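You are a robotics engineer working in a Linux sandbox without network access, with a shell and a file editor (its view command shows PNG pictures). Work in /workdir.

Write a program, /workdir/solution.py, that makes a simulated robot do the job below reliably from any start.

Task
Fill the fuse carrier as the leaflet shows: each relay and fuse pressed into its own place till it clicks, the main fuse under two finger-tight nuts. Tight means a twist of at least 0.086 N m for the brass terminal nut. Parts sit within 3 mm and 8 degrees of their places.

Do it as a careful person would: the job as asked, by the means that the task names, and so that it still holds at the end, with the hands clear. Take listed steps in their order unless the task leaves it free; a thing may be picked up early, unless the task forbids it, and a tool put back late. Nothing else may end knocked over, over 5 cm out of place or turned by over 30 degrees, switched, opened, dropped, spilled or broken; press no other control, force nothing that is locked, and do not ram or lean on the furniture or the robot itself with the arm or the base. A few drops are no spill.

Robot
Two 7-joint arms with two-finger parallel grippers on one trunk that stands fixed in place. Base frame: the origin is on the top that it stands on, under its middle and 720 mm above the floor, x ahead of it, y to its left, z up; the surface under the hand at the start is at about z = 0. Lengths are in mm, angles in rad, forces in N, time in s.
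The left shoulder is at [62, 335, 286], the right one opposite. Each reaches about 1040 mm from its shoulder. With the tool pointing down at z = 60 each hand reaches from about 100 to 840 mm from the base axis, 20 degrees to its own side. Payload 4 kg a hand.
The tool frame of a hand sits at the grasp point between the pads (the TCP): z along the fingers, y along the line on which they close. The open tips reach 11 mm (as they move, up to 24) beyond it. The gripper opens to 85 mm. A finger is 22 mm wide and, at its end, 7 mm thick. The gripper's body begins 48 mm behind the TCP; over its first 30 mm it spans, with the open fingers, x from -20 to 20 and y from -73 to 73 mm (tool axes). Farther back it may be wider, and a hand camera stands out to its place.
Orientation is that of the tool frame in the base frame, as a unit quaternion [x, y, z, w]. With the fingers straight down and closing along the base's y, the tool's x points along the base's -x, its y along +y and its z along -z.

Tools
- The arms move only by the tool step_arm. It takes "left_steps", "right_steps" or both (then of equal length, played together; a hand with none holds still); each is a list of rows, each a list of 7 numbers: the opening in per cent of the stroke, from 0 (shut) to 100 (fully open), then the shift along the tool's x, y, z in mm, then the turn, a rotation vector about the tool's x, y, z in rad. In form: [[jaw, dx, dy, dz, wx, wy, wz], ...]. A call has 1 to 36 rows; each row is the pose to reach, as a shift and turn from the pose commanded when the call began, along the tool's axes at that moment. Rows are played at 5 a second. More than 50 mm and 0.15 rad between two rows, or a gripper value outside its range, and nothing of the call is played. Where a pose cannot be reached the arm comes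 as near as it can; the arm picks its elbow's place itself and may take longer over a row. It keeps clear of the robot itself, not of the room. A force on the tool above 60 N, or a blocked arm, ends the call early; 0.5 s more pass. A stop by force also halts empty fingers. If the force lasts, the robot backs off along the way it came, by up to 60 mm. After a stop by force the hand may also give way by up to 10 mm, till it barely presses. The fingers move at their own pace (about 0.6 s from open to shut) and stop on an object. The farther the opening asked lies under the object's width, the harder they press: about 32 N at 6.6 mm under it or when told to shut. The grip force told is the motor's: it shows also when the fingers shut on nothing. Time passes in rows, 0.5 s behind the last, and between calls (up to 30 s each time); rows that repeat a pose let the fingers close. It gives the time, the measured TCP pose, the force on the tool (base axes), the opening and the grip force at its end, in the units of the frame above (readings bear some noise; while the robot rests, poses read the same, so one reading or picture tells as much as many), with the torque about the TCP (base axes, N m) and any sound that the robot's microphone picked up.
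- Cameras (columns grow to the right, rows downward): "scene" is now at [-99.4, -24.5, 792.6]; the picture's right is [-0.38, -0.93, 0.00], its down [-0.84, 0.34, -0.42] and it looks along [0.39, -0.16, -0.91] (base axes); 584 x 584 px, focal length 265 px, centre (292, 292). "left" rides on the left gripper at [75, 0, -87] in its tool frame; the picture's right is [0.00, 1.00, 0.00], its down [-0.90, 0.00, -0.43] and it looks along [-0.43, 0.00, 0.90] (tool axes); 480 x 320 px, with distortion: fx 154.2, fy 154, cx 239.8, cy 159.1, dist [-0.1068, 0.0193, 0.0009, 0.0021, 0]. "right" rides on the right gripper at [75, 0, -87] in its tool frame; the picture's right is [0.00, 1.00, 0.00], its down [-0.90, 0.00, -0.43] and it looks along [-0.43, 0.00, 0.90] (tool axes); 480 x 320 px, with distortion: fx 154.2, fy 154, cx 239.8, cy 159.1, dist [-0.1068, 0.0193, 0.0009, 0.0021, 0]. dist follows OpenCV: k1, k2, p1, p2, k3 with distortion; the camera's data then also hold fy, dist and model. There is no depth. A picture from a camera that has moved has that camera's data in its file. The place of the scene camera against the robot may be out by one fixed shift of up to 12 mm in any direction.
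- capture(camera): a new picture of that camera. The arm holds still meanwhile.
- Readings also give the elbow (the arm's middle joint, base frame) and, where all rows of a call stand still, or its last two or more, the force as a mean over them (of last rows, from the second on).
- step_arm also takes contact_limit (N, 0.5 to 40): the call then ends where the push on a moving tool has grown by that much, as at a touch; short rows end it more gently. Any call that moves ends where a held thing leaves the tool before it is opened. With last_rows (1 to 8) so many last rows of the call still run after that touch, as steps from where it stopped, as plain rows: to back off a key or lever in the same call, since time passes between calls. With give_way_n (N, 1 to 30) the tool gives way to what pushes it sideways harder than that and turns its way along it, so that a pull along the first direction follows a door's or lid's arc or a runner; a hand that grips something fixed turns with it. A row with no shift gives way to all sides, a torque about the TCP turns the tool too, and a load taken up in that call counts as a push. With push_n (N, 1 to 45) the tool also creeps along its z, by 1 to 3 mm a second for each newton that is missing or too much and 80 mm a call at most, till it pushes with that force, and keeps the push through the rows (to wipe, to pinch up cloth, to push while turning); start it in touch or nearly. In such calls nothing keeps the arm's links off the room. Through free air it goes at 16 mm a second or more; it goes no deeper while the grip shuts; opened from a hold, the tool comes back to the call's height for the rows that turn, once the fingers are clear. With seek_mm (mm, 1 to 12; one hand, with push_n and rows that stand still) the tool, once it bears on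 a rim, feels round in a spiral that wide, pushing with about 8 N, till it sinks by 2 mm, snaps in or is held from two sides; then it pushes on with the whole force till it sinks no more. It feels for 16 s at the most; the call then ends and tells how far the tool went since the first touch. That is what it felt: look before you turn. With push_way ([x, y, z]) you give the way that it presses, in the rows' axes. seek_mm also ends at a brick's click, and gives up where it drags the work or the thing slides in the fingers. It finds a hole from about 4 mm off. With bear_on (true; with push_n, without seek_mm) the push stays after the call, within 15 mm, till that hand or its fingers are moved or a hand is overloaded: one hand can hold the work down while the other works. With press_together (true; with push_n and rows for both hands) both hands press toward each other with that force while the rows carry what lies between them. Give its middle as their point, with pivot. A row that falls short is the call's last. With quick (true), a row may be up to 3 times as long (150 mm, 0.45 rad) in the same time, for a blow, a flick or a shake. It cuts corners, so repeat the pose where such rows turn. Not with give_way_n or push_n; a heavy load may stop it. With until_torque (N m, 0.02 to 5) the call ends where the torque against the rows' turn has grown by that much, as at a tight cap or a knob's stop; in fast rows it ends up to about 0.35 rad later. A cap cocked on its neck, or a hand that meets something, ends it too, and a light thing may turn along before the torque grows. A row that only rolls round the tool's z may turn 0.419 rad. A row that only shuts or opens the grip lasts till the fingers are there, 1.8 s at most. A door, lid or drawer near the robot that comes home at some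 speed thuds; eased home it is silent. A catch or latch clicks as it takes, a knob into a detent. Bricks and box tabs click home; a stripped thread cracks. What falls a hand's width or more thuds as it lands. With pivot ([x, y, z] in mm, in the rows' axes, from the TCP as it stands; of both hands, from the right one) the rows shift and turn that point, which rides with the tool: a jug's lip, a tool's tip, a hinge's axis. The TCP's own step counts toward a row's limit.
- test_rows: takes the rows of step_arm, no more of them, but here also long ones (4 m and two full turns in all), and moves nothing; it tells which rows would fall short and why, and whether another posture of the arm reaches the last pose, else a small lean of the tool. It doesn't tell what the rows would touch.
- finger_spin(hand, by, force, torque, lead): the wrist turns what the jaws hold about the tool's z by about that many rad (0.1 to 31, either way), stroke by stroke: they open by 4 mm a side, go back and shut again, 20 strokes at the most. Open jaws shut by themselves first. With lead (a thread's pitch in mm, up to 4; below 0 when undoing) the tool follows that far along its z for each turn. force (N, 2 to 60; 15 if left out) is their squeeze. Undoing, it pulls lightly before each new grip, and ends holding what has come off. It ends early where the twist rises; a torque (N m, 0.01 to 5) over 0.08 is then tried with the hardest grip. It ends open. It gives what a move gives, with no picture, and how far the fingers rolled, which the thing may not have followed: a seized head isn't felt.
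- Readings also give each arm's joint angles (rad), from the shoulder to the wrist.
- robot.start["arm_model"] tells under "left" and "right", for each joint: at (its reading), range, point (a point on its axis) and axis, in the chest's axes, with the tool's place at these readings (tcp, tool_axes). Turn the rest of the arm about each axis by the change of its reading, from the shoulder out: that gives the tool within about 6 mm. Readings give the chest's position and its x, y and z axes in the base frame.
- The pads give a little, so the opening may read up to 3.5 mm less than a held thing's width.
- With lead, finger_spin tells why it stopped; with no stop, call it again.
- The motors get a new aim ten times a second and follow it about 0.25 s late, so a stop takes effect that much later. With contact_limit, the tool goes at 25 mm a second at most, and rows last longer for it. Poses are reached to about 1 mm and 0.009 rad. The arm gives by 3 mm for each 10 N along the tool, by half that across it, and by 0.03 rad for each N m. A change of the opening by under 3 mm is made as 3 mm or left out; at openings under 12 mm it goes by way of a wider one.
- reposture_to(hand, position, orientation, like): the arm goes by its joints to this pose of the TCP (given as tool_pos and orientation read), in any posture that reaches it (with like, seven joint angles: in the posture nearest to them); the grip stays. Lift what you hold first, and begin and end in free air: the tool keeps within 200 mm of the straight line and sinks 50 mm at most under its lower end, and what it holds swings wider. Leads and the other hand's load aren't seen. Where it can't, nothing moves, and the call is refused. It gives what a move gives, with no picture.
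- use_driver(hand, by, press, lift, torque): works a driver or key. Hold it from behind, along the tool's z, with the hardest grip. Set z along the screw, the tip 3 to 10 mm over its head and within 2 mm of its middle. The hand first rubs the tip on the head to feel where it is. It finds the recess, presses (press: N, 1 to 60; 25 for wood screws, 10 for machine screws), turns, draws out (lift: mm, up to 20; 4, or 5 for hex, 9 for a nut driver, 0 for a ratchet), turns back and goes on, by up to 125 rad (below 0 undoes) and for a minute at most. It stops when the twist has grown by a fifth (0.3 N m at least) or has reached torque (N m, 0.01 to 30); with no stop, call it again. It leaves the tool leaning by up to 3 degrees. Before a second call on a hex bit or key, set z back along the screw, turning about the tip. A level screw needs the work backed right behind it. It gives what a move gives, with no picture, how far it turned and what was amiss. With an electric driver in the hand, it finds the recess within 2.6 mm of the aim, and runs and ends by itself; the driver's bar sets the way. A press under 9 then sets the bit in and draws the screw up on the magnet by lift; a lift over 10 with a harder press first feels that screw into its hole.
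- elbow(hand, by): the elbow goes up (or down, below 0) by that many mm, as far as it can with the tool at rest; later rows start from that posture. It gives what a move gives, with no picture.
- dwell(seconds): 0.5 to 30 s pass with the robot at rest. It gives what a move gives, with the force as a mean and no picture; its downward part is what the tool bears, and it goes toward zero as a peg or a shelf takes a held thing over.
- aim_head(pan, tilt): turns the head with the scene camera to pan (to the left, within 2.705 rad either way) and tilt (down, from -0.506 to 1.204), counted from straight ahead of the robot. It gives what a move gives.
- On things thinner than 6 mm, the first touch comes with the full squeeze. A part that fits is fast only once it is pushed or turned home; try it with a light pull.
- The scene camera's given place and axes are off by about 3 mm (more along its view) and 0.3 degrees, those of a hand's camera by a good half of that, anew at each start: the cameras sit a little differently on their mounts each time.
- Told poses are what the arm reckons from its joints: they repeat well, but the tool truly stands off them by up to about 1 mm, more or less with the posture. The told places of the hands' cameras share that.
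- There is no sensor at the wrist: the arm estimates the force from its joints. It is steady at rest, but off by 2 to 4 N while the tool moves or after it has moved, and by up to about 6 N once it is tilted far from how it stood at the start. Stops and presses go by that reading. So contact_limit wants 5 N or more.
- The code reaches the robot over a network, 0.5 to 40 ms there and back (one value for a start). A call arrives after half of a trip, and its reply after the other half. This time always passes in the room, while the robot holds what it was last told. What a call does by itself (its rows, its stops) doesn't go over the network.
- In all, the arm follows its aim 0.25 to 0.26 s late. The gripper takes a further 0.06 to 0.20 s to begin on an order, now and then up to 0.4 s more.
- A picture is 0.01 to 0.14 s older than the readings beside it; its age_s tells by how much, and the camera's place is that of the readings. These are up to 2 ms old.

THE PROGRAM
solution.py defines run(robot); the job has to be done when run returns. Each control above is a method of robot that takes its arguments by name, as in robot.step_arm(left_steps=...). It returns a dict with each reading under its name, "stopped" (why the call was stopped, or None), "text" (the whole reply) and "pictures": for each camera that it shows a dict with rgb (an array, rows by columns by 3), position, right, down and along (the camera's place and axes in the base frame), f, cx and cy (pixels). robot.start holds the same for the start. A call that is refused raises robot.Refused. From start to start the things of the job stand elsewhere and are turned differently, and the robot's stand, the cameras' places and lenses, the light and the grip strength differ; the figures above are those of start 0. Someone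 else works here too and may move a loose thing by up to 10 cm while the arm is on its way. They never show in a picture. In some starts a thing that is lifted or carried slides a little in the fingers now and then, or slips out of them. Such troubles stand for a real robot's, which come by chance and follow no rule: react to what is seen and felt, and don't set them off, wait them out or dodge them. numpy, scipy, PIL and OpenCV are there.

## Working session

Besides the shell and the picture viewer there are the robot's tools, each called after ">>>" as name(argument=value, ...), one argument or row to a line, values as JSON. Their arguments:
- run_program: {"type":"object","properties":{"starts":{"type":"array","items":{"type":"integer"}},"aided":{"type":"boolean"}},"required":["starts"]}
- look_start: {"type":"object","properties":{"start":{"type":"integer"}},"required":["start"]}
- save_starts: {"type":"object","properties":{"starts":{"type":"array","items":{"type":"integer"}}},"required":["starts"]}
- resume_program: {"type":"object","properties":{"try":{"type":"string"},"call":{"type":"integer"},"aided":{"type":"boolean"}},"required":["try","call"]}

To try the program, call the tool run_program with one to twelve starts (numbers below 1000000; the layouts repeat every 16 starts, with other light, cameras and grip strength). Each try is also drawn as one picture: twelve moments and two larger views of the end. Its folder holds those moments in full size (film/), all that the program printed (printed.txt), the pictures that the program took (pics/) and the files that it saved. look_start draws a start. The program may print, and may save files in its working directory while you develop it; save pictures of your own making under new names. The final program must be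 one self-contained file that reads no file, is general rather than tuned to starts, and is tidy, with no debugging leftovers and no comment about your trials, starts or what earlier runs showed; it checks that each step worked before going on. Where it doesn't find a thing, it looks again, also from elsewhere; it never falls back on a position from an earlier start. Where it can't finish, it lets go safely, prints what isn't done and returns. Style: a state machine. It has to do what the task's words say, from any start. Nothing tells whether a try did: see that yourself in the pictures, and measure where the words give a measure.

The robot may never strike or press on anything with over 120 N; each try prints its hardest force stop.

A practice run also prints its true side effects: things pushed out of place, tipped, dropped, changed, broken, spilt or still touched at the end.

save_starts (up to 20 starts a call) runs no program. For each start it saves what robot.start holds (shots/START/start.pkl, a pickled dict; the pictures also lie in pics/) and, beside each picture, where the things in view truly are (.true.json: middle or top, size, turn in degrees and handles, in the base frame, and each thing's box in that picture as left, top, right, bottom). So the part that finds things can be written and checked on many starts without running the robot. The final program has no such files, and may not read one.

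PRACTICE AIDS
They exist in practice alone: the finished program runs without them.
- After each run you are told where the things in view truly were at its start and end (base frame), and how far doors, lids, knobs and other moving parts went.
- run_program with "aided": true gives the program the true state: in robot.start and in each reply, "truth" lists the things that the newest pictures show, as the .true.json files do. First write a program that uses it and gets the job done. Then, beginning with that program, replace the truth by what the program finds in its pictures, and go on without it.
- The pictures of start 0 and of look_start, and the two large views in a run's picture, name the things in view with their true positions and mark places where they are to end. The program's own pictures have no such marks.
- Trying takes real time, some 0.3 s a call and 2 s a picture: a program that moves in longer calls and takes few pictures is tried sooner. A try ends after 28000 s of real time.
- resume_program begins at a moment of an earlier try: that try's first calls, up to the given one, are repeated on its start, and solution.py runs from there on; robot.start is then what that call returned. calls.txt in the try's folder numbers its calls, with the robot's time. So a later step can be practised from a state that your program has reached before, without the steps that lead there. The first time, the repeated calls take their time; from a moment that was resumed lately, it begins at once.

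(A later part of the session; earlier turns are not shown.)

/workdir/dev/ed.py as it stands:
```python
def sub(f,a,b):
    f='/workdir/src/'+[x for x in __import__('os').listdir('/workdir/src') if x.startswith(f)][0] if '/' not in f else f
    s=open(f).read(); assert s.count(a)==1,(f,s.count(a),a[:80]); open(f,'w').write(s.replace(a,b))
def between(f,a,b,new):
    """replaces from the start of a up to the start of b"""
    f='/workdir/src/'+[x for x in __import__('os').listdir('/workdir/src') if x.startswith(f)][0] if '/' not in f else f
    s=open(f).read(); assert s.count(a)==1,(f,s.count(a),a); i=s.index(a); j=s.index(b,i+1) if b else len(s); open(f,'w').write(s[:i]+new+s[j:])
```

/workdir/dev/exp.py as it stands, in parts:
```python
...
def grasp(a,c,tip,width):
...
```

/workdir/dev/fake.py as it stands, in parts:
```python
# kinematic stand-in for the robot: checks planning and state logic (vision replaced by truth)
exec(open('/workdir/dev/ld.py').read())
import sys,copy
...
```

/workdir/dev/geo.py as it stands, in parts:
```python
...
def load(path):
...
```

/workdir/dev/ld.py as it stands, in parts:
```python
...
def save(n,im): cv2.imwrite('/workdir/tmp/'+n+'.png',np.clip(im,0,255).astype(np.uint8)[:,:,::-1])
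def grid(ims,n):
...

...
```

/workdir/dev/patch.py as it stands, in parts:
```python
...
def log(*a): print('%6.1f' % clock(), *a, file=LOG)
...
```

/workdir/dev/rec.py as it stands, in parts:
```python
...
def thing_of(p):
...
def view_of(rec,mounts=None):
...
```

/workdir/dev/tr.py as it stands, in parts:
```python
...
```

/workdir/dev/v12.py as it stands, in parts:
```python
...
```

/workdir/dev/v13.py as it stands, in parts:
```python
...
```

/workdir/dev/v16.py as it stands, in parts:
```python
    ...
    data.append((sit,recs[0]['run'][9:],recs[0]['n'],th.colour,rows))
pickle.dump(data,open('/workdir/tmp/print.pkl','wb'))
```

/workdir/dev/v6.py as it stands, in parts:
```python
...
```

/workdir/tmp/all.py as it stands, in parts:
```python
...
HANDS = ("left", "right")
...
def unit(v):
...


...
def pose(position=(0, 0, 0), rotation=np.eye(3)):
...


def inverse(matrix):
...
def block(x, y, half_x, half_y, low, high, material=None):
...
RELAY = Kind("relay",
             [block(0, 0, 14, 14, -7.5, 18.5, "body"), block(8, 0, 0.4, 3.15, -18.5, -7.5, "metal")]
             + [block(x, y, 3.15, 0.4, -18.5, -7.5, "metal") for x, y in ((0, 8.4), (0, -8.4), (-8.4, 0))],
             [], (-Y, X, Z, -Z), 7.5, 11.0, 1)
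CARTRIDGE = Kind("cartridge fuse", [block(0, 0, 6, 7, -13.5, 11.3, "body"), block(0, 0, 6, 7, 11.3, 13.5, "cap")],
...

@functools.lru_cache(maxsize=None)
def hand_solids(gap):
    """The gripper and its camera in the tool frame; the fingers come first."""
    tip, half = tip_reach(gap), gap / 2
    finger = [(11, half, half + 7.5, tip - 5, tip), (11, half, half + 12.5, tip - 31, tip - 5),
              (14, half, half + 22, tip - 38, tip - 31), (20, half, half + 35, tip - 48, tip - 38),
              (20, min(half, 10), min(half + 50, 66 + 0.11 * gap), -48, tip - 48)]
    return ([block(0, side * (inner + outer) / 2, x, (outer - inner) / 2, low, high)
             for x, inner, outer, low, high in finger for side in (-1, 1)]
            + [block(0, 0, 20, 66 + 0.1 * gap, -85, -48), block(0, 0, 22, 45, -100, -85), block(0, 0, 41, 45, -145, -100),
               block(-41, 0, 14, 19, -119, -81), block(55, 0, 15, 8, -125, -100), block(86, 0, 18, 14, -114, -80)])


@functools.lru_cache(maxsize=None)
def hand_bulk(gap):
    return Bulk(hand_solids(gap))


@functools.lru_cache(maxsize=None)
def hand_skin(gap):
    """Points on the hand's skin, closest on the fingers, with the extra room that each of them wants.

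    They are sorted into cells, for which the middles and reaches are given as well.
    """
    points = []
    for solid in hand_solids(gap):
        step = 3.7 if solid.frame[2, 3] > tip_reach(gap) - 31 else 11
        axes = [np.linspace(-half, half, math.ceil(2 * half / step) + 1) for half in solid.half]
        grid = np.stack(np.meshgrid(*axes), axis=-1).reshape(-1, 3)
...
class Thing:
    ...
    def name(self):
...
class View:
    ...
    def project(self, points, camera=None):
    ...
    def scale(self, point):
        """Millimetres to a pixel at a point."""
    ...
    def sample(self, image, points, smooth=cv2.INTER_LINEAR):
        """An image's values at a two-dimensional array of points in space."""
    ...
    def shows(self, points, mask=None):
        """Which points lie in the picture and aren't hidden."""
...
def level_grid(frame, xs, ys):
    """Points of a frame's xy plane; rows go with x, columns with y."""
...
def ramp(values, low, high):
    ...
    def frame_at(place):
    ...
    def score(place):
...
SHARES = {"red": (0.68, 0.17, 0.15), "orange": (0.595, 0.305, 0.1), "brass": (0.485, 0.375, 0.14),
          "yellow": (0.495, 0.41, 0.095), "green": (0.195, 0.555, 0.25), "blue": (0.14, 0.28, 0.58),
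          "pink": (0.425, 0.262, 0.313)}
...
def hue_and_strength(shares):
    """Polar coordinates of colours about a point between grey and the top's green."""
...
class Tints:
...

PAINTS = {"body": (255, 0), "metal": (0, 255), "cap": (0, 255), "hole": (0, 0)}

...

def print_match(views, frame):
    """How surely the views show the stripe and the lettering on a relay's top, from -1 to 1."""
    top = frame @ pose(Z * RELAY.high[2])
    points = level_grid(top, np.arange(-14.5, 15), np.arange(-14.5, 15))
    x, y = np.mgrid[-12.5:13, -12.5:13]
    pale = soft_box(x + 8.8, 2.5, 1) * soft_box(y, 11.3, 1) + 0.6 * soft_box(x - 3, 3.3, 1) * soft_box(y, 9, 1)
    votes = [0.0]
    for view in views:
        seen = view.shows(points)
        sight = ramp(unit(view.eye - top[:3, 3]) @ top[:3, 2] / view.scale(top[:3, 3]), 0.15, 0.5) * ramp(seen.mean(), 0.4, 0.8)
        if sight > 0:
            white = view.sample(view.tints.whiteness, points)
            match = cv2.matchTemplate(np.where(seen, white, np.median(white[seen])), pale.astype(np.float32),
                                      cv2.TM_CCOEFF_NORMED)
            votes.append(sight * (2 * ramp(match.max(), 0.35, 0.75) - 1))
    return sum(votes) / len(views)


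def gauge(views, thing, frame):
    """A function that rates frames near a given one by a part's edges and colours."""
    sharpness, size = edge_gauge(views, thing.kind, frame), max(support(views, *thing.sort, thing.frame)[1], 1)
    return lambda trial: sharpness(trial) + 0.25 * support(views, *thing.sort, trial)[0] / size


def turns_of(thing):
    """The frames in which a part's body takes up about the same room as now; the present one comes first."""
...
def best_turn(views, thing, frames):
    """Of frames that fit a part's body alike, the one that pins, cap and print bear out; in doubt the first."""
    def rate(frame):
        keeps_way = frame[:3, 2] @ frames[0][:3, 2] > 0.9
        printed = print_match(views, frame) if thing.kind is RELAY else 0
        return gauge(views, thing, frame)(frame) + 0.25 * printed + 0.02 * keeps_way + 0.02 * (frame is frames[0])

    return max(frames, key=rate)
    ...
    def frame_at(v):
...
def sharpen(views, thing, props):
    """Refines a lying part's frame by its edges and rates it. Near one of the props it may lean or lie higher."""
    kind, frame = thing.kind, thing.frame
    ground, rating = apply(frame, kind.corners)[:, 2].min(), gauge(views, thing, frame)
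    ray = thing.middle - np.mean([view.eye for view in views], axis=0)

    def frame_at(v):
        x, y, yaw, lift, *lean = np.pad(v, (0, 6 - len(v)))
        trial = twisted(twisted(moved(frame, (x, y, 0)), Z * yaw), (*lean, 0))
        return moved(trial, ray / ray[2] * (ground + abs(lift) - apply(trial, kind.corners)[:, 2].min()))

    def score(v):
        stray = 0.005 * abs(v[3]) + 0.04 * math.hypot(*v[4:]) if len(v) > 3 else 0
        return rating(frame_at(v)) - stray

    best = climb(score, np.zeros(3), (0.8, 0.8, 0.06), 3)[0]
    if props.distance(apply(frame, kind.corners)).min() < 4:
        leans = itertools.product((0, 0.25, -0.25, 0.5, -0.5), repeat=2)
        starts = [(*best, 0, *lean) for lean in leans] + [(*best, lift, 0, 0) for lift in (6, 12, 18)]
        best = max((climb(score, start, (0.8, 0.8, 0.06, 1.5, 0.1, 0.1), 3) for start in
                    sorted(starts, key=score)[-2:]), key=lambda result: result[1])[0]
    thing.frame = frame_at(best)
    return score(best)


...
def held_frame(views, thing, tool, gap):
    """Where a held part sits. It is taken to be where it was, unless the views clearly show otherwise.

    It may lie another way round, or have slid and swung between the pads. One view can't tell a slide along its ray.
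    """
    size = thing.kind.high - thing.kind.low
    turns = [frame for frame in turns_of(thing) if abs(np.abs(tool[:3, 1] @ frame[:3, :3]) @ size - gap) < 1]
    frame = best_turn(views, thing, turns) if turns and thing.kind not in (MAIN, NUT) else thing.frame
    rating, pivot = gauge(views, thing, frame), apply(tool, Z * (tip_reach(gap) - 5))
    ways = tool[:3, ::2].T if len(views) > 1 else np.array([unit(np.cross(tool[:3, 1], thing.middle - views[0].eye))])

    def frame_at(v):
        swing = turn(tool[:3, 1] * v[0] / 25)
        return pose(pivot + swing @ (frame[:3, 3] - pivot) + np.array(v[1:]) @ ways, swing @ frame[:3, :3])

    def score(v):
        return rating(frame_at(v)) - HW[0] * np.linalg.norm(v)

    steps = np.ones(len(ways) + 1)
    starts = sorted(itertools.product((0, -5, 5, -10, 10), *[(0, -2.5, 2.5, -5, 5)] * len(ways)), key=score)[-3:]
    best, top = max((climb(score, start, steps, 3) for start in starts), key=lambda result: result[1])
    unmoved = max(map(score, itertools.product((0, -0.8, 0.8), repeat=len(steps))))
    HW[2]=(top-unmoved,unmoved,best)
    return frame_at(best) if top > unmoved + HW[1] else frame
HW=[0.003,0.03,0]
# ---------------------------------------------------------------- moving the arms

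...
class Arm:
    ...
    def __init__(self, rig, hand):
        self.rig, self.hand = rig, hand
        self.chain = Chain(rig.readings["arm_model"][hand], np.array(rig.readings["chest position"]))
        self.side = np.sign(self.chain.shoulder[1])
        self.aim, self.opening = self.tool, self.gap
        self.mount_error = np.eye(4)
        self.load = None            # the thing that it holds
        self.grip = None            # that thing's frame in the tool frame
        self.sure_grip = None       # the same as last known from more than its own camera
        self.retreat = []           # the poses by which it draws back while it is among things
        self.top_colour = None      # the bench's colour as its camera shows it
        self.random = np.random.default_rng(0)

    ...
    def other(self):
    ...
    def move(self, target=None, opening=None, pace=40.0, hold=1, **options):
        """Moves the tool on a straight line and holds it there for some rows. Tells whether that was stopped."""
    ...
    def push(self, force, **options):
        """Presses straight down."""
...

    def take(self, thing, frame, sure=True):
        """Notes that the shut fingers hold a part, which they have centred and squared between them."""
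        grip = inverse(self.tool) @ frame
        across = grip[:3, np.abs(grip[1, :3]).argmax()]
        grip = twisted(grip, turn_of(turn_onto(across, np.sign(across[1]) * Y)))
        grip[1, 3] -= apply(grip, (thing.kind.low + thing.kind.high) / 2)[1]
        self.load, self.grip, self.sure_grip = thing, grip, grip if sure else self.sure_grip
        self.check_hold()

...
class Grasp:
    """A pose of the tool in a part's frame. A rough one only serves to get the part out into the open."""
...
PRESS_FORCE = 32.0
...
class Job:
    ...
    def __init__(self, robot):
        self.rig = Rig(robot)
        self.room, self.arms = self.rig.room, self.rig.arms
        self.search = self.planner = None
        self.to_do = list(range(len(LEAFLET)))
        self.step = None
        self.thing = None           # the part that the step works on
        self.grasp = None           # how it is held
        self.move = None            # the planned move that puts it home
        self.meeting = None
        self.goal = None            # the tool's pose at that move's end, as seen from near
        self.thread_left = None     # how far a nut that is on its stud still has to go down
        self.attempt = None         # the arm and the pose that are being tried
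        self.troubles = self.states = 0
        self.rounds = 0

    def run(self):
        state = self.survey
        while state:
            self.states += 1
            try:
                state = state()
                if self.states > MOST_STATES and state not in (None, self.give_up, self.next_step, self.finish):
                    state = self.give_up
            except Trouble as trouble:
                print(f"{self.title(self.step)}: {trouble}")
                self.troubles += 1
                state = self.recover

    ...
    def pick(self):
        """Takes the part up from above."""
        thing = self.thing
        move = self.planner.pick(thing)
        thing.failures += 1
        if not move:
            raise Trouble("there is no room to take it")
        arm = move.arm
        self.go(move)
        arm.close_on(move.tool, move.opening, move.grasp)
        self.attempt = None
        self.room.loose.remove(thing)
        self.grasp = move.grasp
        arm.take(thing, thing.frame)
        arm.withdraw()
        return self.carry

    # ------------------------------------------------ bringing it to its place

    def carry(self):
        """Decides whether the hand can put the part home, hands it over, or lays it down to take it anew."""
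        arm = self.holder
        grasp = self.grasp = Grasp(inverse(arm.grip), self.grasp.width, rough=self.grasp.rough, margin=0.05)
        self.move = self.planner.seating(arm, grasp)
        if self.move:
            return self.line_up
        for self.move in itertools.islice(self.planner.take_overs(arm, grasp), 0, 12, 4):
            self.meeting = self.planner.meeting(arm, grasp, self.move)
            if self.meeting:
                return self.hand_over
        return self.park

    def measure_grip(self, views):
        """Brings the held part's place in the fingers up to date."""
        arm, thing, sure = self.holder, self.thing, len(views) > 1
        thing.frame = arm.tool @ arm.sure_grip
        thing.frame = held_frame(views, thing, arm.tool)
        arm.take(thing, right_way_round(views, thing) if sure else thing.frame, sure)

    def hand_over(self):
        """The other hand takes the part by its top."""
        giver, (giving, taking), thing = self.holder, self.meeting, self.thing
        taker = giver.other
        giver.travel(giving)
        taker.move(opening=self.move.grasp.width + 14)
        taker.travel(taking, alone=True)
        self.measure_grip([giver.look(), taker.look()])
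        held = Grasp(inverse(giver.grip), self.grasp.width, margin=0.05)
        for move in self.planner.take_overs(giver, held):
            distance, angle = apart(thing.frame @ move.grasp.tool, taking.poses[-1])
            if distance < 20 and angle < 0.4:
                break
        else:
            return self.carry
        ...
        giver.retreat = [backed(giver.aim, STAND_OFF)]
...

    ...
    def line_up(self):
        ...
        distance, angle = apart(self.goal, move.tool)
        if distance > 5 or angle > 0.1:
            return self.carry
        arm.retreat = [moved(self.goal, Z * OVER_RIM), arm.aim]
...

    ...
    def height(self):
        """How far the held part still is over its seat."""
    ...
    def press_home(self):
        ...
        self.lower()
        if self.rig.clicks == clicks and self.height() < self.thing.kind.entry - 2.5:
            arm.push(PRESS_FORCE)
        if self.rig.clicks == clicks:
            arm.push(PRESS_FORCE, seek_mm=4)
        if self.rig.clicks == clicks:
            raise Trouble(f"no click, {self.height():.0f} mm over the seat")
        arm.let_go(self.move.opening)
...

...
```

```bash
cd /workdir; cat > dev/v17.py <<'E'
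exec(open('/workdir/dev/ld.py').read())
data=pickle.load(open('/workdir/tmp/print.pkl','rb'))
def mk(sig):
    c=np.zeros((260,260),np.uint8)
    strokes=[[(8.3,5),(6.6,6),(6.6,0)],[(4,4.8),(3,5.9),(1.3,5.9),(0.6,4.2),(3.9,0.2),(0.2,0.2)],[(-3.2,6),(-5.8,0),(-8.4,6)]]
    for s in strokes: cv2.polylines(c,[((np.array(s)+13)*10).astype(np.int32)],False,255,13)
    cv2.rectangle(c,(17,17),(243,66),255,-1)
    return cv2.GaussianBlur(cv2.resize(c,(26,26),interpolation=cv2.INTER_AREA).astype(np.float32),(0,0),sig)
def ncc(white,seen,pale,hp,mode,R):
    w=np.log(cv2.GaussianBlur(np.where(seen,white,np.median(white[seen])),(0,0),0.6)+0.05)
    if mode==1: w=cv2.morphologyEx(w,cv2.MORPH_TOPHAT,np.ones((hp,hp),np.uint8))
    if mode==2: w=cv2.morphologyEx(w,cv2.MORPH_TOPHAT,np.ones((hp,1),np.uint8))
    if mode==3: w=np.sqrt(cv2.morphologyEx(w,cv2.MORPH_TOPHAT,np.ones((hp,1),np.uint8))+0.02)
    if mode==4:
        w=cv2.morphologyEx(w,cv2.MORPH_TOPHAT,np.ones((hp,1),np.uint8)); w=w/(cv2.dilate(w,np.ones((7,5),np.uint8))+0.08)
    k=6-R; return cv2.matchTemplate(w[k:38-k,k:38-k],pale,cv2.TM_CCOEFF_NORMED).max()
for sig,hp,mode,R in ((.8,0,0,3),(.8,9,2,3),(.8,9,3,3),(.8,9,4,3),(.8,9,4,6),(.8,11,4,4),(1.1,9,4,4),(.8,9,3,6)):
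    pale=mk(sig); B=[];S=[];bad=[]
    for sit,run,n,col,rows in data:
        sc=sorted(((ncc(r[3],r[4],pale,hp,mode,R),r[0]) for r in rows),reverse=True)
        if not sc: continue
        second=next(s for s,k in sc if k!=sc[0][1]); B.append(sc[0][0]); S.append(second)
        if sc[0][0]<0.6 or second>sc[0][0]-.15: bad.append('%s:%d %.2f/%.2f'%(run,n,sc[0][0],second))
    print(sig,hp,mode,R,np.percentile(B,(5,15,50)).round(2).tolist(),np.percentile(S,(50,90,100)).round(2).tolist(),len(bad),*bad[:12])
ims=[]
for sit,run,n,col,rows in data:
    sc=sorted(((ncc(r[3],r[4],mk(.8),9,4,4),r[3]) for r in rows),key=lambda r:-r[0])
    if sc and sc[0][0]<0.72:
        im=cv2.resize(np.dstack([sc[0][1]/sc[0][1].max()*255]*3),None,fx=3,fy=3).astype(np.uint8); cv2.putText(im,'%s:%d %.2f'%(run,n,sc[0][0]),(0,10),0,.4,(255,255,0)); ims.append(im)
ims.append(cv2.resize(np.dstack([np.pad(mk(.8),6)]*3),None,fx=3,fy=3).astype(np.uint8)); save('a',grid(ims,11))
E
python3 dev/v17.py
```

```text
0.8 0 0 3 [0.44, 0.53, 0.83] [0.45, 0.61, 0.7] 33 17:23 0.76/0.68 17:55 0.67/0.66 17:87 0.74/0.63 18:30 0.57/0.45 20:46 0.59/0.54 20:61 0.44/0.32 20:63 0.54/0.51 20:65 0.44/0.41 20:67 0.38/0.34 20:69 0.55/0.39 20:73 0.49/0.48 20:75 0.35/0.35
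0.8 9 2 3 [0.48, 0.62, 0.82] [0.43, 0.59, 0.73] 20 16:51 0.78/0.69 17:33 0.75/0.69 18:38 0.52/0.51 18:45 0.54/0.38 20:61 0.58/0.32 20:63 0.71/0.60 20:67 0.34/0.25 20:71 0.53/0.44 20:77 0.41/0.30 20:81 0.46/0.23 20:83 0.53/0.42 20:178 0.43/0.31
0.8 9 3 3 [0.49, 0.64, 0.83] [0.44, 0.6, 0.73] 18 16:51 0.79/0.67 17:33 0.77/0.66 18:38 0.58/0.52 20:63 0.65/0.59 20:67 0.35/0.24 20:71 0.52/0.41 20:77 0.43/0.36 20:81 0.48/0.24 20:83 0.56/0.45 20:178 0.41/0.35 20:180 0.48/0.34 20:184 0.37/0.30
0.8 9 4 3 [0.45, 0.59, 0.83] [0.4, 0.59, 0.7] 20 17:36 0.83/0.70 18:30 0.58/0.45 20:54 0.74/0.66 20:61 0.56/0.27 20:63 0.57/0.50 20:67 0.33/0.24 20:69 0.55/0.27 20:71 0.47/0.29 20:73 0.59/0.28 20:77 0.41/0.40 20:81 0.46/0.23 20:83 0.53/0.36
0.8 9 4 6 [0.55, 0.63, 0.84] [0.5, 0.64, 0.77] 20 17:36 0.89/0.77 18:30 0.58/0.48 20:54 0.74/0.66 20:61 0.56/0.35 20:63 0.58/0.50 20:67 0.46/0.36 20:69 0.55/0.37 20:71 0.48/0.29 20:73 0.59/0.41 20:77 0.58/0.42 20:81 0.46/0.25 20:83 0.67/0.58
0.8 11 4 4 [0.47, 0.59, 0.83] [0.41, 0.59, 0.69] 20 18:30 0.54/0.46 18:38 0.64/0.51 20:54 0.73/0.64 20:61 0.52/0.26 20:63 0.55/0.48 20:67 0.38/0.23 20:69 0.54/0.38 20:71 0.48/0.29 20:73 0.58/0.36 20:77 0.47/0.44 20:81 0.43/0.24 20:83 0.58/0.56
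1.1 9 4 4 [0.46, 0.6, 0.81] [0.45, 0.61, 0.75] 23 17:36 0.88/0.75 18:30 0.59/0.48 20:54 0.75/0.63 20:61 0.55/0.26 20:63 0.58/0.49 20:67 0.38/0.24 20:69 0.56/0.36 20:71 0.47/0.27 20:73 0.60/0.39 20:77 0.42/0.42 20:81 0.46/0.24 20:83 0.58/0.57
0.8 9 3 6 [0.58, 0.67, 0.83] [0.54, 0.68, 0.76] 20 16:51 0.79/0.67 17:33 0.77/0.66 18:30 0.64/0.52 18:38 0.58/0.52 18:45 0.60/0.54 20:63 0.65/0.60 20:67 0.50/0.40 20:71 0.53/0.41 20:81 0.49/0.33 20:83 0.76/0.62 20:178 0.75/0.68 20:180 0.55/0.37
```

View /workdir/tmp/a.png

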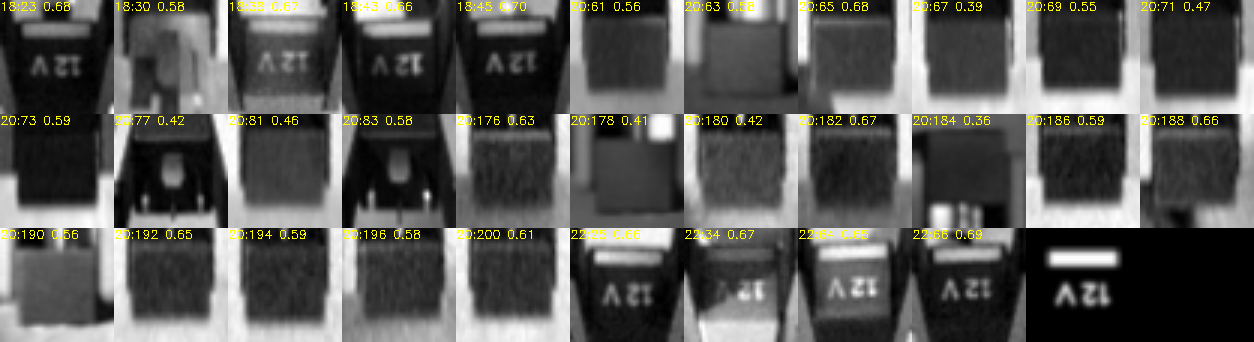

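```bash
cd /workdir; cat > dev/v17.py <<'E'
exec(open('/workdir/dev/ld.py').read())
data=pickle.load(open('/workdir/tmp/print.pkl','rb'))
def mk(sig):
    c=np.zeros((280,260),np.uint8)
    strokes=[[(8.3,5),(6.6,6),(6.6,0)],[(4,4.8),(3,5.9),(1.3,5.9),(0.6,4.2),(3.9,0.2),(0.2,0.2)],[(-3.2,6),(-5.8,0),(-8.4,6)]]
    for s in strokes: cv2.polylines(c,[((np.array(s)+(13,14))*10).astype(np.int32)],False,255,13)
    cv2.rectangle(c,(17,27),(243,76),255,-1)
    return cv2.GaussianBlur(cv2.resize(c,(26,28),interpolation=cv2.INTER_AREA).astype(np.float32),(0,0),sig)
def ncc(white,seen,pale,hp,mode,R):
    w=np.log(cv2.GaussianBlur(np.where(seen,white,np.median(white[seen])),(0,0),0.6)+0.05)
    if mode==2: w=cv2.morphologyEx(w,cv2.MORPH_TOPHAT,np.ones((hp,1),np.uint8))
    out=[]
    for a,b,c,d in ((1,10,1,25),(12,23,2,24)):
        out.append(cv2.matchTemplate(w[a+5-R:b+5+R,c+6-R:d+6+R],pale[a:b,c:d],cv2.TM_CCOEFF_NORMED).max())
    return min(out[0]-hp%2*0.1,out[1])
for sig,hp,mode,R in ((.8,0,0,3),(.8,1,0,3),(.8,9,2,3),(.8,11,2,3),(.8,11,2,4),(.8,11,2,5),(.6,11,2,4),(1.1,11,2,4)):
    pale=mk(sig); B=[];S=[];bad=[]
    for sit,run,n,col,rows in data:
        sc=sorted(((ncc(r[3],r[4],pale,hp,mode,R),r[0]) for r in rows),reverse=True)
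        if not sc: continue
        if run=='20' and n>60 or (run,n)==('18',30): S.append(sc[0][0]); continue
        second=next(s for s,k in sc if k!=sc[0][1]); B.append(sc[0][0]); S.append(second)
        if sc[0][0]<0.6 or second>sc[0][0]-.15: bad.append('%s:%d %.2f/%.2f'%(run,n,sc[0][0],second))
    print(sig,hp,mode,R,np.percentile(B,(5,15,50)).round(2).tolist(),np.percentile(S,(50,90,100)).round(2).tolist(),len(bad),*bad[:12])
E
python3 dev/v17.py
```

```text
0.8 0 0 3 [0.57, 0.7, 0.84] [0.33, 0.44, 0.52] 6 18:36 0.41/0.22 21:33 0.66/0.52 21:44 0.51/0.37 22:34 0.43/0.38 22:38 0.57/0.39 22:206 0.56/0.34
0.8 1 0 3 [0.56, 0.64, 0.83] [0.26, 0.39, 0.48] 6 18:36 0.41/0.22 18:38 0.53/0.26 21:44 0.51/0.27 22:34 0.38/0.37 22:38 0.57/0.38 22:206 0.56/0.30
0.8 9 2 3 [0.52, 0.7, 0.82] [0.37, 0.49, 0.67] 8 17:36 0.59/0.45 18:23 0.45/0.29 18:36 0.46/0.36 18:43 0.43/0.31 20:36 0.60/0.29 21:44 0.52/0.31 22:34 0.56/0.37 22:66 0.47/0.37
0.8 11 2 3 [0.51, 0.68, 0.83] [0.35, 0.47, 0.66] 7 18:23 0.42/0.34 18:36 0.42/0.41 18:43 0.41/0.30 20:36 0.57/0.29 21:44 0.52/0.31 22:34 0.56/0.34 22:66 0.45/0.35
0.8 11 2 4 [0.56, 0.7, 0.83] [0.4, 0.49, 0.67] 7 18:23 0.42/0.34 18:36 0.49/0.42 18:43 0.41/0.32 20:36 0.57/0.31 21:44 0.60/0.52 22:34 0.56/0.34 22:66 0.45/0.35
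0.8 11 2 5 [0.56, 0.7, 0.83] [0.44, 0.53, 0.68] 7 18:23 0.42/0.34 18:36 0.49/0.42 18:43 0.41/0.37 20:36 0.57/0.42 20:54 0.64/0.53 22:34 0.56/0.36 22:66 0.45/0.35
0.6 11 2 4 [0.55, 0.69, 0.8] [0.38, 0.46, 0.62] 8 17:74 0.60/0.37 18:23 0.41/0.31 18:36 0.48/0.42 18:43 0.40/0.31 20:36 0.56/0.30 21:44 0.58/0.48 22:34 0.55/0.33 22:66 0.43/0.34
1.1 11 2 4 [0.55, 0.7, 0.83] [0.41, 0.52, 0.67] 7 18:23 0.44/0.37 18:36 0.49/0.43 18:43 0.43/0.32 20:36 0.59/0.32 21:44 0.61/0.54 22:34 0.55/0.37 22:66 0.46/0.36
```

```bash
cd /workdir; python3 - <<'E'
exec(open('dev/ed.py').read())
between('40','def print_match(','def gauge(','''@functools.lru_cache(maxsize=None)
def relay_print():
    """The stripe and the "12 V" on a relay's top at a pixel to the millimetre; rows go with x, columns with y."""
    canvas = np.zeros((280, 260), np.uint8)
    for stroke in ([(213, 190), (196, 200), (196, 140)], [(98, 200), (72, 140), (46, 200)],
                   [(170, 188), (160, 199), (143, 199), (136, 182), (169, 142), (132, 142)]):
        cv2.polylines(canvas, [np.array(stroke)], False, 255, 13)
    cv2.rectangle(canvas, (17, 27), (243, 76), 255, -1)
    return cv2.GaussianBlur(cv2.resize(canvas, (26, 28), interpolation=cv2.INTER_AREA).astype(np.float32), (0, 0), 0.8)


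def print_match(views, frame):
    """The views' votes for the print on a relay's top, each 1 at the most; a bare face votes against it."""
    top, votes = frame @ pose(Z * RELAY.high[2]), 0.0
    points = level_grid(top, np.arange(-16.5, 17), np.arange(-15.5, 16))
    for view in views:
        seen = view.shows(points)
        sight = ramp(unit(view.eye - top[:3, 3]) @ top[:3, 2] / view.scale(top[:3, 3]), 0.2, 0.55)
        if sight > 0 and seen[3:-3, 3:-3].mean() > 0.65:
            white = view.sample(view.tints.whiteness, points)
            white = np.log(cv2.GaussianBlur(np.where(seen, white, np.median(white[seen])), (0, 0), 0.6) + 0.05)
            stripe, text = (cv2.matchTemplate(white[a:b + 6, 1:-1], relay_print()[a:b, 1:-1], cv2.TM_CCOEFF_NORMED).max()
                            for a, b in ((1, 10), (12, 23)))
            votes += sight * np.clip((min(stripe - 0.1, text) - 0.4) / 0.3, -0.6, 1)
    return votes


''')
sub('40','0.25 * printed','0.2 * printed')
sub('40','PAINTS = {"body": (255, 0),','PAINTS = {"body": (255, 0), "print": (255, 0),')
sub('15','''             [], (-Y, X, Z, -Z), 7.5, 11.0, 1)''','''             [block(-8.8, 0, 2.5, 11.3, 18.49, 18.51, "print")], (-Y, X, Z, -Z), 7.5, 11.0, 1)''')
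sub('40','(0, -0.8, 0.8)','(0, -1.2, 1.2)')
E
time OMP_NUM_THREADS=1 python3 dev/v12.py; python3 dev/v13.py | grep -v "relay 20 \(6[3-9]\|[78][0-9]\|1[89][0-9]\) "
```

```text
TURNED after relay 17 23 e0 [0.3 0.3 0.8] e [ 0.4  0.3 -0.7] by 90 tilt err -1 -> -1
TURNED after relay 17 31 e0 [0.6 0.  1.3] e [-2.6  0.   1.8] by 180 tilt err 1 -> 2
TURNED after relay 17 38 e0 [ 0.3 -0.   0. ] e [-0.7 -0.  -2.2] by 90 tilt err -2 -> -2
TURNED after relay 17 55 e0 [-0.1  0.4  1.4] e [-0.6  0.4 -1.6] by 180 tilt err 2 -> 2
TURNED line relay 17 57 e0 [-1.9 -0.6 -0.8] e [-1.9 -0.6 -0.8] by 90 tilt err -3 -> -3
TURNED line relay 17 74 e0 [1.2 0.4 0.3] e [ 1.8  0.4 -0.1] by 92 tilt err 0 -> 24
TURNED after relay 17 87 e0 [0.1 0.5 0.8] e [-0.8  0.5 -0.2] by 180 tilt err 3 -> 2
TURNED before relay 17 221 e0 [-0.7 -0.6  0.3] e [-0.2 -0.6  0.4] by 90 tilt err 0 -> -0
TURNED before relay 18 30 e0 [-11.5  -0.2   1.5] e [ 0.4 -0.2  0.6] by 180 tilt err -169 -> -2
TURNED before relay 20 32 e0 [-1.2  0.3 -0.9] e [-1.3  0.3  2.4] by 90 tilt err 0 -> 5
TURNED before relay 20 61 e0 [-4.1  0.3  5.1] e [0.4 0.3 0.1] by 119 tilt err -88 -> -2
TURNED before relay 20 176 e0 [-5.2  0.2  4.8] e [-0.8  0.2 -1.2] by 120 tilt err -88 -> -0
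TURNED before relay 20 178 e0 [-0.8 -0.3  3. ] e [-0.1 -0.3 -0.3] by 88 tilt err -89 -> -1
TURNED before relay 20 200 e0 [-4.1 -0.3  3.6] e [-0.5 -0.3 -0.7] by 119 tilt err -84 -> -2
TURNED before relay 21 40 e0 [-1.  -0.6  0.5] e [-0.1 -0.6 -0.5] by 90 tilt err -0 -> 0
TURNED line relay 21 44 e0 [-1.3 -0.2 -4.7] e [ 2.5 -0.2 -2.3] by 180 tilt err -2 -> 5
TURNED line relay 22 38 e0 [ 0.1 -0.2  0.3] e [-0.1 -0.2  0.2] by 180 tilt err 0 -> 1
TURNED line relay 22 188 e0 [ 0.2 -0.1  0.4] e [-1.5 -0.1 -0.8] by 180 tilt err 0 -> 2
TURNED line relay 22 206 e0 [-1.5  0.2 -0. ] e [-1.5  0.2 -0. ] by 180 tilt err -1 -> -0
line blade 27 fit0 0.49/0.53/0.65 gain0 0.008/0.022/0.029 | g 0.072/0.114 ex 0.7/1.3 | g 0.044/0.084 ex 0.8/1.3 | g 0.014/0.057 ex 1.2/2.0
line cartr 15 fit0 0.48/0.54/0.66 gain0 0.012/0.022/0.057 | g 0.023/0.076 ex 0.5/1.5 | g 0.023/0.057 ex 1.0/3.1 | g 0.008/0.016 ex 1.1/1.7
line main  5 fit0 0.57/0.58/0.64 gain0 0.001/0.008/0.011 | g 0.070/0.094 ex 0.9/1.3 | g 0.022/0.044 ex 1.3/1.8 | g 0.005/0.008 ex 0.8/1.8
line nut 12 fit0 0.43/0.48/0.63 gain0 0.009/0.022/0.025 | g 0.020/0.131 ex 0.3/1.0 | g 0.063/0.142 ex 1.0/1.6 | g 0.011/0.036 ex 1.3/2.1
line relay 19 fit0 0.33/0.43/0.58 gain0 0.010/0.028/0.059 | g 0.086/0.109 ex 0.6/1.2 | g 0.016/0.044 ex 1.8/2.5 | g 0.010/0.033 ex 1.4/3.4
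two blade 67 fit0 0.46/0.58/0.72 gain0 0.004/0.009/0.017 | g 0.039/0.070 ex 0.6/1.4 | g 0.030/0.055 ex 0.6/1.2 | g 0.028/0.069 ex 0.6/1.2
two cartr 31 fit0 0.37/0.59/0.72 gain0 0.006/0.014/0.023 | g 0.009/0.078 ex 0.8/1.2 | g 0.044/0.073 ex 0.5/1.0 | g 0.033/0.054 ex 0.5/1.0
two relay 40 fit0 0.45/0.53/0.64 gain0 0.007/0.015/0.034 | g 0.027/0.056 ex 0.5/1.2 | g 0.039/0.085 ex 0.4/1.3 | g 0.022/0.055 ex 0.4/1.1
real	1m52.031s
user	3m36.994s
sys	0m1.111s
```

```bash
cd /workdir; python3 - <<'E'
exec(open('dev/ed.py').read())
sub('40','''def print_match(views, frame):
    """The views' votes for the print on a relay's top, each 1 at the most; a bare face votes against it."""
    top, votes = frame @ pose(Z * RELAY.high[2]), 0.0
    points = level_grid(top, np.arange(-16.5, 17), np.arange(-15.5, 16))
    for view in views:''','''def print_match(views, kind, frame):
    """The views' votes for the print on a relay's top, each 0.2 at the most; a bare face votes against it."""
    top, votes = frame @ pose(Z * RELAY.high[2]), 0.0
    points = level_grid(top, np.arange(-16.5, 17), np.arange(-15.5, 16))
    for view in views if kind is RELAY else ():''')
sub('40','votes += sight * np.clip','votes += 0.2 * sight * np.clip')
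sub('40','''        keeps_way = frame[:3, 2] @ frames[0][:3, 2] > 0.9
        printed = print_match(views, frame) if thing.kind is RELAY else 0
        return gauge(views, thing, frame)(frame) + 0.2 * printed + 0.02 * keeps_way + 0.02 * (frame is frames[0])
''','''        habit = 0.02 * (frame[:3, 2] @ frames[0][:3, 2] > 0.9) + 0.02 * (frame is frames[0])
        return gauge(views, thing, frame)(frame) + print_match(views, thing.kind, frame) + habit
''')
sub('40','''    kind, frame = thing.kind, thing.frame
    ground, rating''','''    kind, frame = thing.kind, thing.frame
    if kind is RELAY:
        frame = best_turn(views, thing, [other for other in turns_of(thing) if (other[2, 2] > 0.7) == (frame[2, 2] > 0.7)])
    ground, rating''')
sub('40','''    thing.frame = frame_at(best)
    return score(best)''','''    thing.frame = frame_at(best)
    return score(best) + print_match(views, kind, thing.frame)''')
sub('40','''HW[0] * np.linalg''','0.003 * np.linalg')
sub('40','''    HW[2]=(top-unmoved,unmoved,best)
''','')
sub('40','''unmoved + HW[1] else frame
HW=[0.003,0.03,0]
''','''unmoved + 0.03 else frame
''')
sub('45','''        self.sure_grip = None       # the same as last known from more than its own camera
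''','')
sub('45','def take(self, thing, frame, sure=True):','def take(self, thing, frame):')
sub('45','self.load, self.grip, self.sure_grip = thing, grip, grip if sure else self.sure_grip','self.load, self.grip = thing, grip')
between('60','''        arm, thing, sure = self.holder''','''    def hand_over''','''        arm = self.holder
        arm.take(self.thing, held_frame(views, self.thing, arm.tool, arm.gap))

''')
sub('60','''        self.troubles = self.states = 0
''','''        self.misses = 0             # what has gone amiss since the part was taken up
        self.troubles = self.states = 0
''')
sub('60','''        self.grasp = move.grasp
        arm.take(thing, thing.frame)''','''        self.grasp, self.misses = move.grasp, 0
        arm.take(thing, thing.frame)''')
sub('60','''Grasp(inverse(arm.grip), self.grasp.width, rough=self.grasp.rough, margin=0.05)
''','''Grasp(inverse(arm.grip), arm.gap, rough=self.grasp.rough, margin=0.05)
        if self.misses >= 2:
            return self.park
''')
sub('60','''        held = Grasp(inverse(giver.grip), self.grasp.width, margin=0.05)''','''        held = Grasp(inverse(giver.grip), giver.gap, margin=0.05)''')
sub('60','''                break
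        else:
            return self.carry
''','''                break
        else:
            self.misses += 0.5
            return self.carry
''')
sub('60','''        if distance > 5 or angle > 0.1:
            return self.carry''','''        if distance > 6 or angle > 0.1:
            self.misses += 0.5
            return self.carry''')
sub('60','''        if self.rig.clicks == clicks and self.height() < self.thing.kind.entry - 2.5:
            arm.push(PRESS_FORCE)
        if self.rig.clicks == clicks:
            arm.push(PRESS_FORCE, seek_mm=4)
        if self.rig.clicks == clicks:
            raise''','''        for feel in (False, True, False):
            if self.rig.clicks == clicks and feel:
                arm.push(PRESS_FORCE, seek_mm=4)
            elif self.rig.clicks == clicks and self.height() < self.thing.kind.entry - 2.5:
                arm.push(PRESS_FORCE)
        if self.rig.clicks == clicks:
            raise''')
sub('60','''                self.troubles += 1
                state = self.recover''','''                self.troubles, self.misses = self.troubles + 1, self.misses + 1
                state = self.recover''')
E
cat dev/v5.py; time OMP_NUM_THREADS=1 python3 dev/v5.py 2>&1 | cut -c1-170 | tail -60
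```

```text
exec(open('/workdir/dev/rec.py').read())
pairs,held=pickle.load(open('/workdir/tmp/set.pkl','rb'))
E=[];t0=time.time()
for a,b in pairs:
    rig,v0=view_of(a,a['mounts']); v1=view_of(b,a['mounts'])[1]; th=thing_of(a['thing'])
    th=min(rig.room.loose,key=lambda x:np.linalg.norm(x.middle-th.middle)); f=examine([v0,v1],th,rig.room); t=near_truth(a,th.middle)
    if not f: print(a['run'],a['n'],'none',th.name,th.middle,t['name'],t['centre']); continue
    e=f.middle-t['centre']; tilt=np.degrees(np.arccos(f.frame[2,2])); E.append(e)
    if np.abs(e).max()>1.6 or true_kind(t['name'])!=f.sort or abs(tilt-t['tilt'])>7: print(a['run'],a['n'],f.name,'m%.2f'%f.merit,t['name'],t['centre'],e,'tilt %.0f'%tilt,t['tilt'])
E=np.array(E); print(len(E),'median abs',np.median(np.abs(E),axis=0).round(2).tolist(),'%.2f s each'%((time.time()-t0)/len(pairs)))
017_start16 6 red main fuse m0.93 main fuse [441.0, -341.0, 7.0] [-1.8  0.8 -0.5] tilt 0 0
017_start17 17 none black relay [305.6  86.8  14. ] yellow blade fuse [390.0, 35.0, 5.0]
017_start17 43 none black relay [307.  116.4  14. ] grey relay [263.0, 107.0, 50.0]
017_start17 45 none black relay [299.5 146.6  14. ] black relay [263.0, 152.0, 50.0]
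017_start17 72 black relay m0.78 black relay [380.0, -64.0, 19.0] [-1.9 -0.2 -0.5] tilt 0 0
017_start17 98 green blade fuse m0.86 brass terminal nut [197.0, -31.0, 55.0] [-11.7 -54.4 -48.6] tilt 90 0
017_start17 101 none green cartridge fuse [224.9 365.5   6. ] green cartridge fuse [227.0, 367.0, 6.0]
017_start17 105 none green cartridge fuse [226.5 366.5   6. ] green cartridge fuse [227.0, 367.0, 6.0]
017_start17 108 none green cartridge fuse [226.6 368.8   6. ] green cartridge fuse [227.0, 367.0, 6.0]
017_start17 111 none green cartridge fuse [226.3 367.    6. ] green cartridge fuse [227.0, 367.0, 6.0]
017_start17 114 none green cartridge fuse [226.2 367.4   6. ] green cartridge fuse [227.0, 367.0, 6.0]
017_start17 118 none green cartridge fuse [225.9 366.3   6. ] green cartridge fuse [227.0, 367.0, 6.0]
017_start17 131 none green cartridge fuse [226.8 366.4   6. ] green cartridge fuse [227.0, 367.0, 6.0]
017_start17 168 red blade fuse m0.87 red blade fuse [136.0, 89.0, 5.0] [-0.4 -0.2  2.5] tilt 86 90
017_start17 205 green blade fuse m0.92 brass terminal nut [197.0, -31.0, 55.0] [-23.9 -45.  -47.7] tilt 89 0
017_start17 207 green blade fuse m0.92 green blade fuse [351.0, -146.0, 5.0] [ 0.9  2.1 -0.5] tilt 90 90
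017_start18 61 none green cartridge fuse [144.6  -0.1   6. ] green cartridge fuse [146.0, 2.0, 6.0]
017_start18 65 none green cartridge fuse [144.8   2.4   6. ] green cartridge fuse [146.0, 2.0, 6.0]
017_start18 68 none green blade fuse [ 323.5 -493.5    4.5] green blade fuse [323.0, -493.0, 5.0]
017_start18 73 none green blade fuse [ 325.4 -493.6    4.5] green blade fuse [323.0, -493.0, 5.0]
017_start18 78 none green cartridge fuse [147.    0.7   6. ] green cartridge fuse [146.0, 2.0, 6.0]
017_start18 82 none green cartridge fuse [143.9   0.    6. ] green cartridge fuse [146.0, 2.0, 6.0]
017_start18 87 none green cartridge fuse [145.    2.3   6. ] green cartridge fuse [146.0, 2.0, 6.0]
017_start18 97 none green cartridge fuse [145.    0.6   6. ] green cartridge fuse [146.0, 2.0, 6.0]
017_start18 101 none green cartridge fuse [145.1   0.1   6. ] green cartridge fuse [146.0, 2.0, 6.0]
017_start18 106 none green cartridge fuse [145.7   0.6   6. ] green cartridge fuse [146.0, 2.0, 6.0]
017_start18 110 none green cartridge fuse [145.    2.1   6. ] green cartridge fuse [146.0, 2.0, 6.0]
017_start18 114 none green cartridge fuse [145.    0.9   6. ] green cartridge fuse [146.0, 2.0, 6.0]
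017_start18 119 none green cartridge fuse [145.   2.   6.] green cartridge fuse [146.0, 2.0, 6.0]
017_start18 129 none green cartridge fuse [145.2   0.8   6. ] green cartridge fuse [146.0, 2.0, 6.0]
017_start18 134 none green cartridge fuse [145.5   0.3   6. ] green cartridge fuse [146.0, 2.0, 6.0]
017_start18 139 none green cartridge fuse [146.8   1.    6. ] green cartridge fuse [146.0, 2.0, 6.0]
017_start18 141 none green blade fuse [175.6 -92.   14.6] green blade fuse [172.0, -90.0, 5.0]
017_start18 148 none green cartridge fuse [145.8   1.    6. ] green cartridge fuse [146.0, 2.0, 6.0]
017_start18 156 none green blade fuse [ 325.2 -493.9    4.5] green blade fuse [323.0, -493.0, 5.0]
017_start18 162 green blade fuse m0.84 blue blade fuse [266.0, -474.0, 5.0] [ 56.5 -19.4  -0.5] tilt 90 90
017_start18 165 none green cartridge fuse [147.    0.8   6. ] green cartridge fuse [146.0, 2.0, 6.0]
017_start18 169 none green cartridge fuse [145.5   0.7   6. ] green cartridge fuse [146.0, 2.0, 6.0]
017_start18 174 none green cartridge fuse [145.5   0.4   6. ] green cartridge fuse [146.0, 2.0, 6.0]
017_start18 178 none green cartridge fuse [145.4   0.3   6. ] green cartridge fuse [146.0, 2.0, 6.0]
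017_start18 183 none green cartridge fuse [144.9   0.    6. ] green cartridge fuse [146.0, 2.0, 6.0]
017_start18 194 none green blade fuse [ 322.5 -493.4    4.5] blue blade fuse [266.0, -474.0, 5.0]
017_start18 196 green blade fuse m0.41 blue blade fuse [266.0, -474.0, 5.0] [ 56.6 -19.5  -0.5] tilt 90 90
017_start20 59 blue relay m0.84 blue relay [201.0, 212.0, 19.0] [-2.8  3.5 -5. ] tilt 90 180
Traceback (most recent call last):
  File "/workdir/dev/v5.py", line 8, in <module>
    e=f.middle-t['centre']; tilt=np.degrees(np.arccos(f.frame[2,2])); E.append(e)
               ~^^^^^^^^^^
TypeError: 'NoneType' object is not subscriptable
real	0m49.381s
user	0m49.277s
sys	0m0.658s
```

```bash
cd /workdir; python3 dev/v6.py 017/17:101 017/18:61 017/18:68 017/18:141 017/17:17 017/17:43; python3 - <<'E'
exec(open('/workdir/dev/rec.py').read())
pairs,held=pickle.load(open('/workdir/tmp/set.pkl','rb'))
for a,b in pairs:
    th=thing_of(a['thing'])
    if th.colour=='green':
        rig,v=view_of(a,a['mounts']); u=v.project(th.middle).round().astype(int); t=v.tints; sl=np.s_[u[1]-6:u[1]+7,u[0]-6:u[0]+7]
        s=t.strength[sl]; m=s>np.percentile(s,75); rgb=v.rgb[sl][m].mean(0); top=rig.arms[HANDS.index(a['hand'])].top_colour
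        key=(a['run'],a['hand'],th.kind.name)
        if key not in globals().setdefault('seen',set()):
            seen.add(key); print(a['run'][9:],a['n'],a['hand'],th.kind.name[:5],'str %.3f hue %.2f light %.2f'%(s[m].mean(),t.hue[sl][m].mean(),t.light[sl][m].mean()),rgb,top,'bg str %.3f'%np.percentile(t.strength[v.bare>0],95))
print(hue_and_strength(SHARES['green']))
E
```

```text
[('black relay', array([305.6,  86.8,  14. ]))]
[('black relay', array([299.5, 146.6,  14. ])), ('black relay', array([307. , 116.4,  14. ]))]
[('green cartridge fuse', array([224.9, 365.5,   6. ]))]
[('green cartridge fuse', array([144.6,  -0.1,   6. ]))]
[('green blade fuse', array([ 323.5, -493.5,    4.5]))]
[('green blade fuse', array([175.6, -92. ,  14.6]))]
16 76 left cartr str 0.303 hue 2.17 light 0.68 [19.3 68.4 20. ] [69. 85. 59.] bg str 0.051
16 90 right blade str 0.296 hue 2.18 light 0.82 [28.6 92.6 27.1] [75. 88. 58.] bg str 0.048
16 152 left blade str 0.302 hue 2.16 light 0.71 [22.  75.2 22.3] [76. 93. 66.] bg str 0.054
17 98 left cartr str 0.368 hue 2.17 light 0.61 [12.9 61.6 15. ] [57. 71. 51.] bg str 0.265
17 148 left blade str 0.366 hue 2.18 light 0.66 [13.2 64.3 16. ] [47. 60. 42.] bg str 0.072
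17 154 right blade str 0.272 hue 2.21 light 0.89 [29.6 92.1 31.2] [64. 78. 54.] bg str 0.050
18 61 left cartr str 0.112 hue 2.13 light 1.02 [ 66.  106.5  66.1] [77. 96. 76.] bg str 0.066
18 63 left blade str 0.330 hue 2.19 light 0.77 [18.4 76.5 23.4] [72. 91. 71.] bg str 0.065
18 68 right blade str 0.136 hue 2.17 light 1.09 [ 64.2 120.7  67. ] [67. 87. 66.] bg str 0.051
18 139 right cartr str 0.100 hue 2.13 light 0.98 [ 63.8 101.6  64.1] [ 86. 109.  85.] bg str 0.060
20 92 left cartr str 0.401 hue 2.19 light 0.45 [ 7.5 49.5 11.4] [58. 74. 58.] bg str 0.053
20 94 right cartr str 0.294 hue 2.18 light 0.70 [25.8 87.4 30.3] [72. 89. 69.] bg str 0.051
20 108 right blade str 0.348 hue 2.18 light 0.68 [18.3 80.5 23.1] [70. 88. 68.] bg str 0.054
20 166 left blade str 0.340 hue 2.18 light 0.67 [16.1 70.1 20.6] [62. 78. 61.] bg str 0.048
21 70 left cartr str 0.336 hue 2.18 light 0.82 [23.6 96.  28.7] [73. 91. 70.] bg str 0.054
21 76 right blade str 0.232 hue 2.22 light 0.97 [ 38.3 104.3  44.6] [65. 83. 63.] bg str 0.057
21 141 right cartr str 0.337 hue 2.18 light 0.71 [20.  84.3 24.8] [70. 88. 67.] bg str 0.050
22 104 right cartr str 0.318 hue 2.16 light 0.71 [23.5 87.  26.2] [ 92. 112.  86.] bg str 0.053
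22 125 left blade str 0.351 hue 2.14 light 0.68 [19.1 77.1 20. ] [ 91. 105.  80.] bg str 0.106
22 178 right blade str 0.309 hue 2.15 light 0.64 [17.8 64.4 19.1] [64. 80. 60.] bg str 0.061
(np.float32(2.2454717), np.float32(0.24901004))
```

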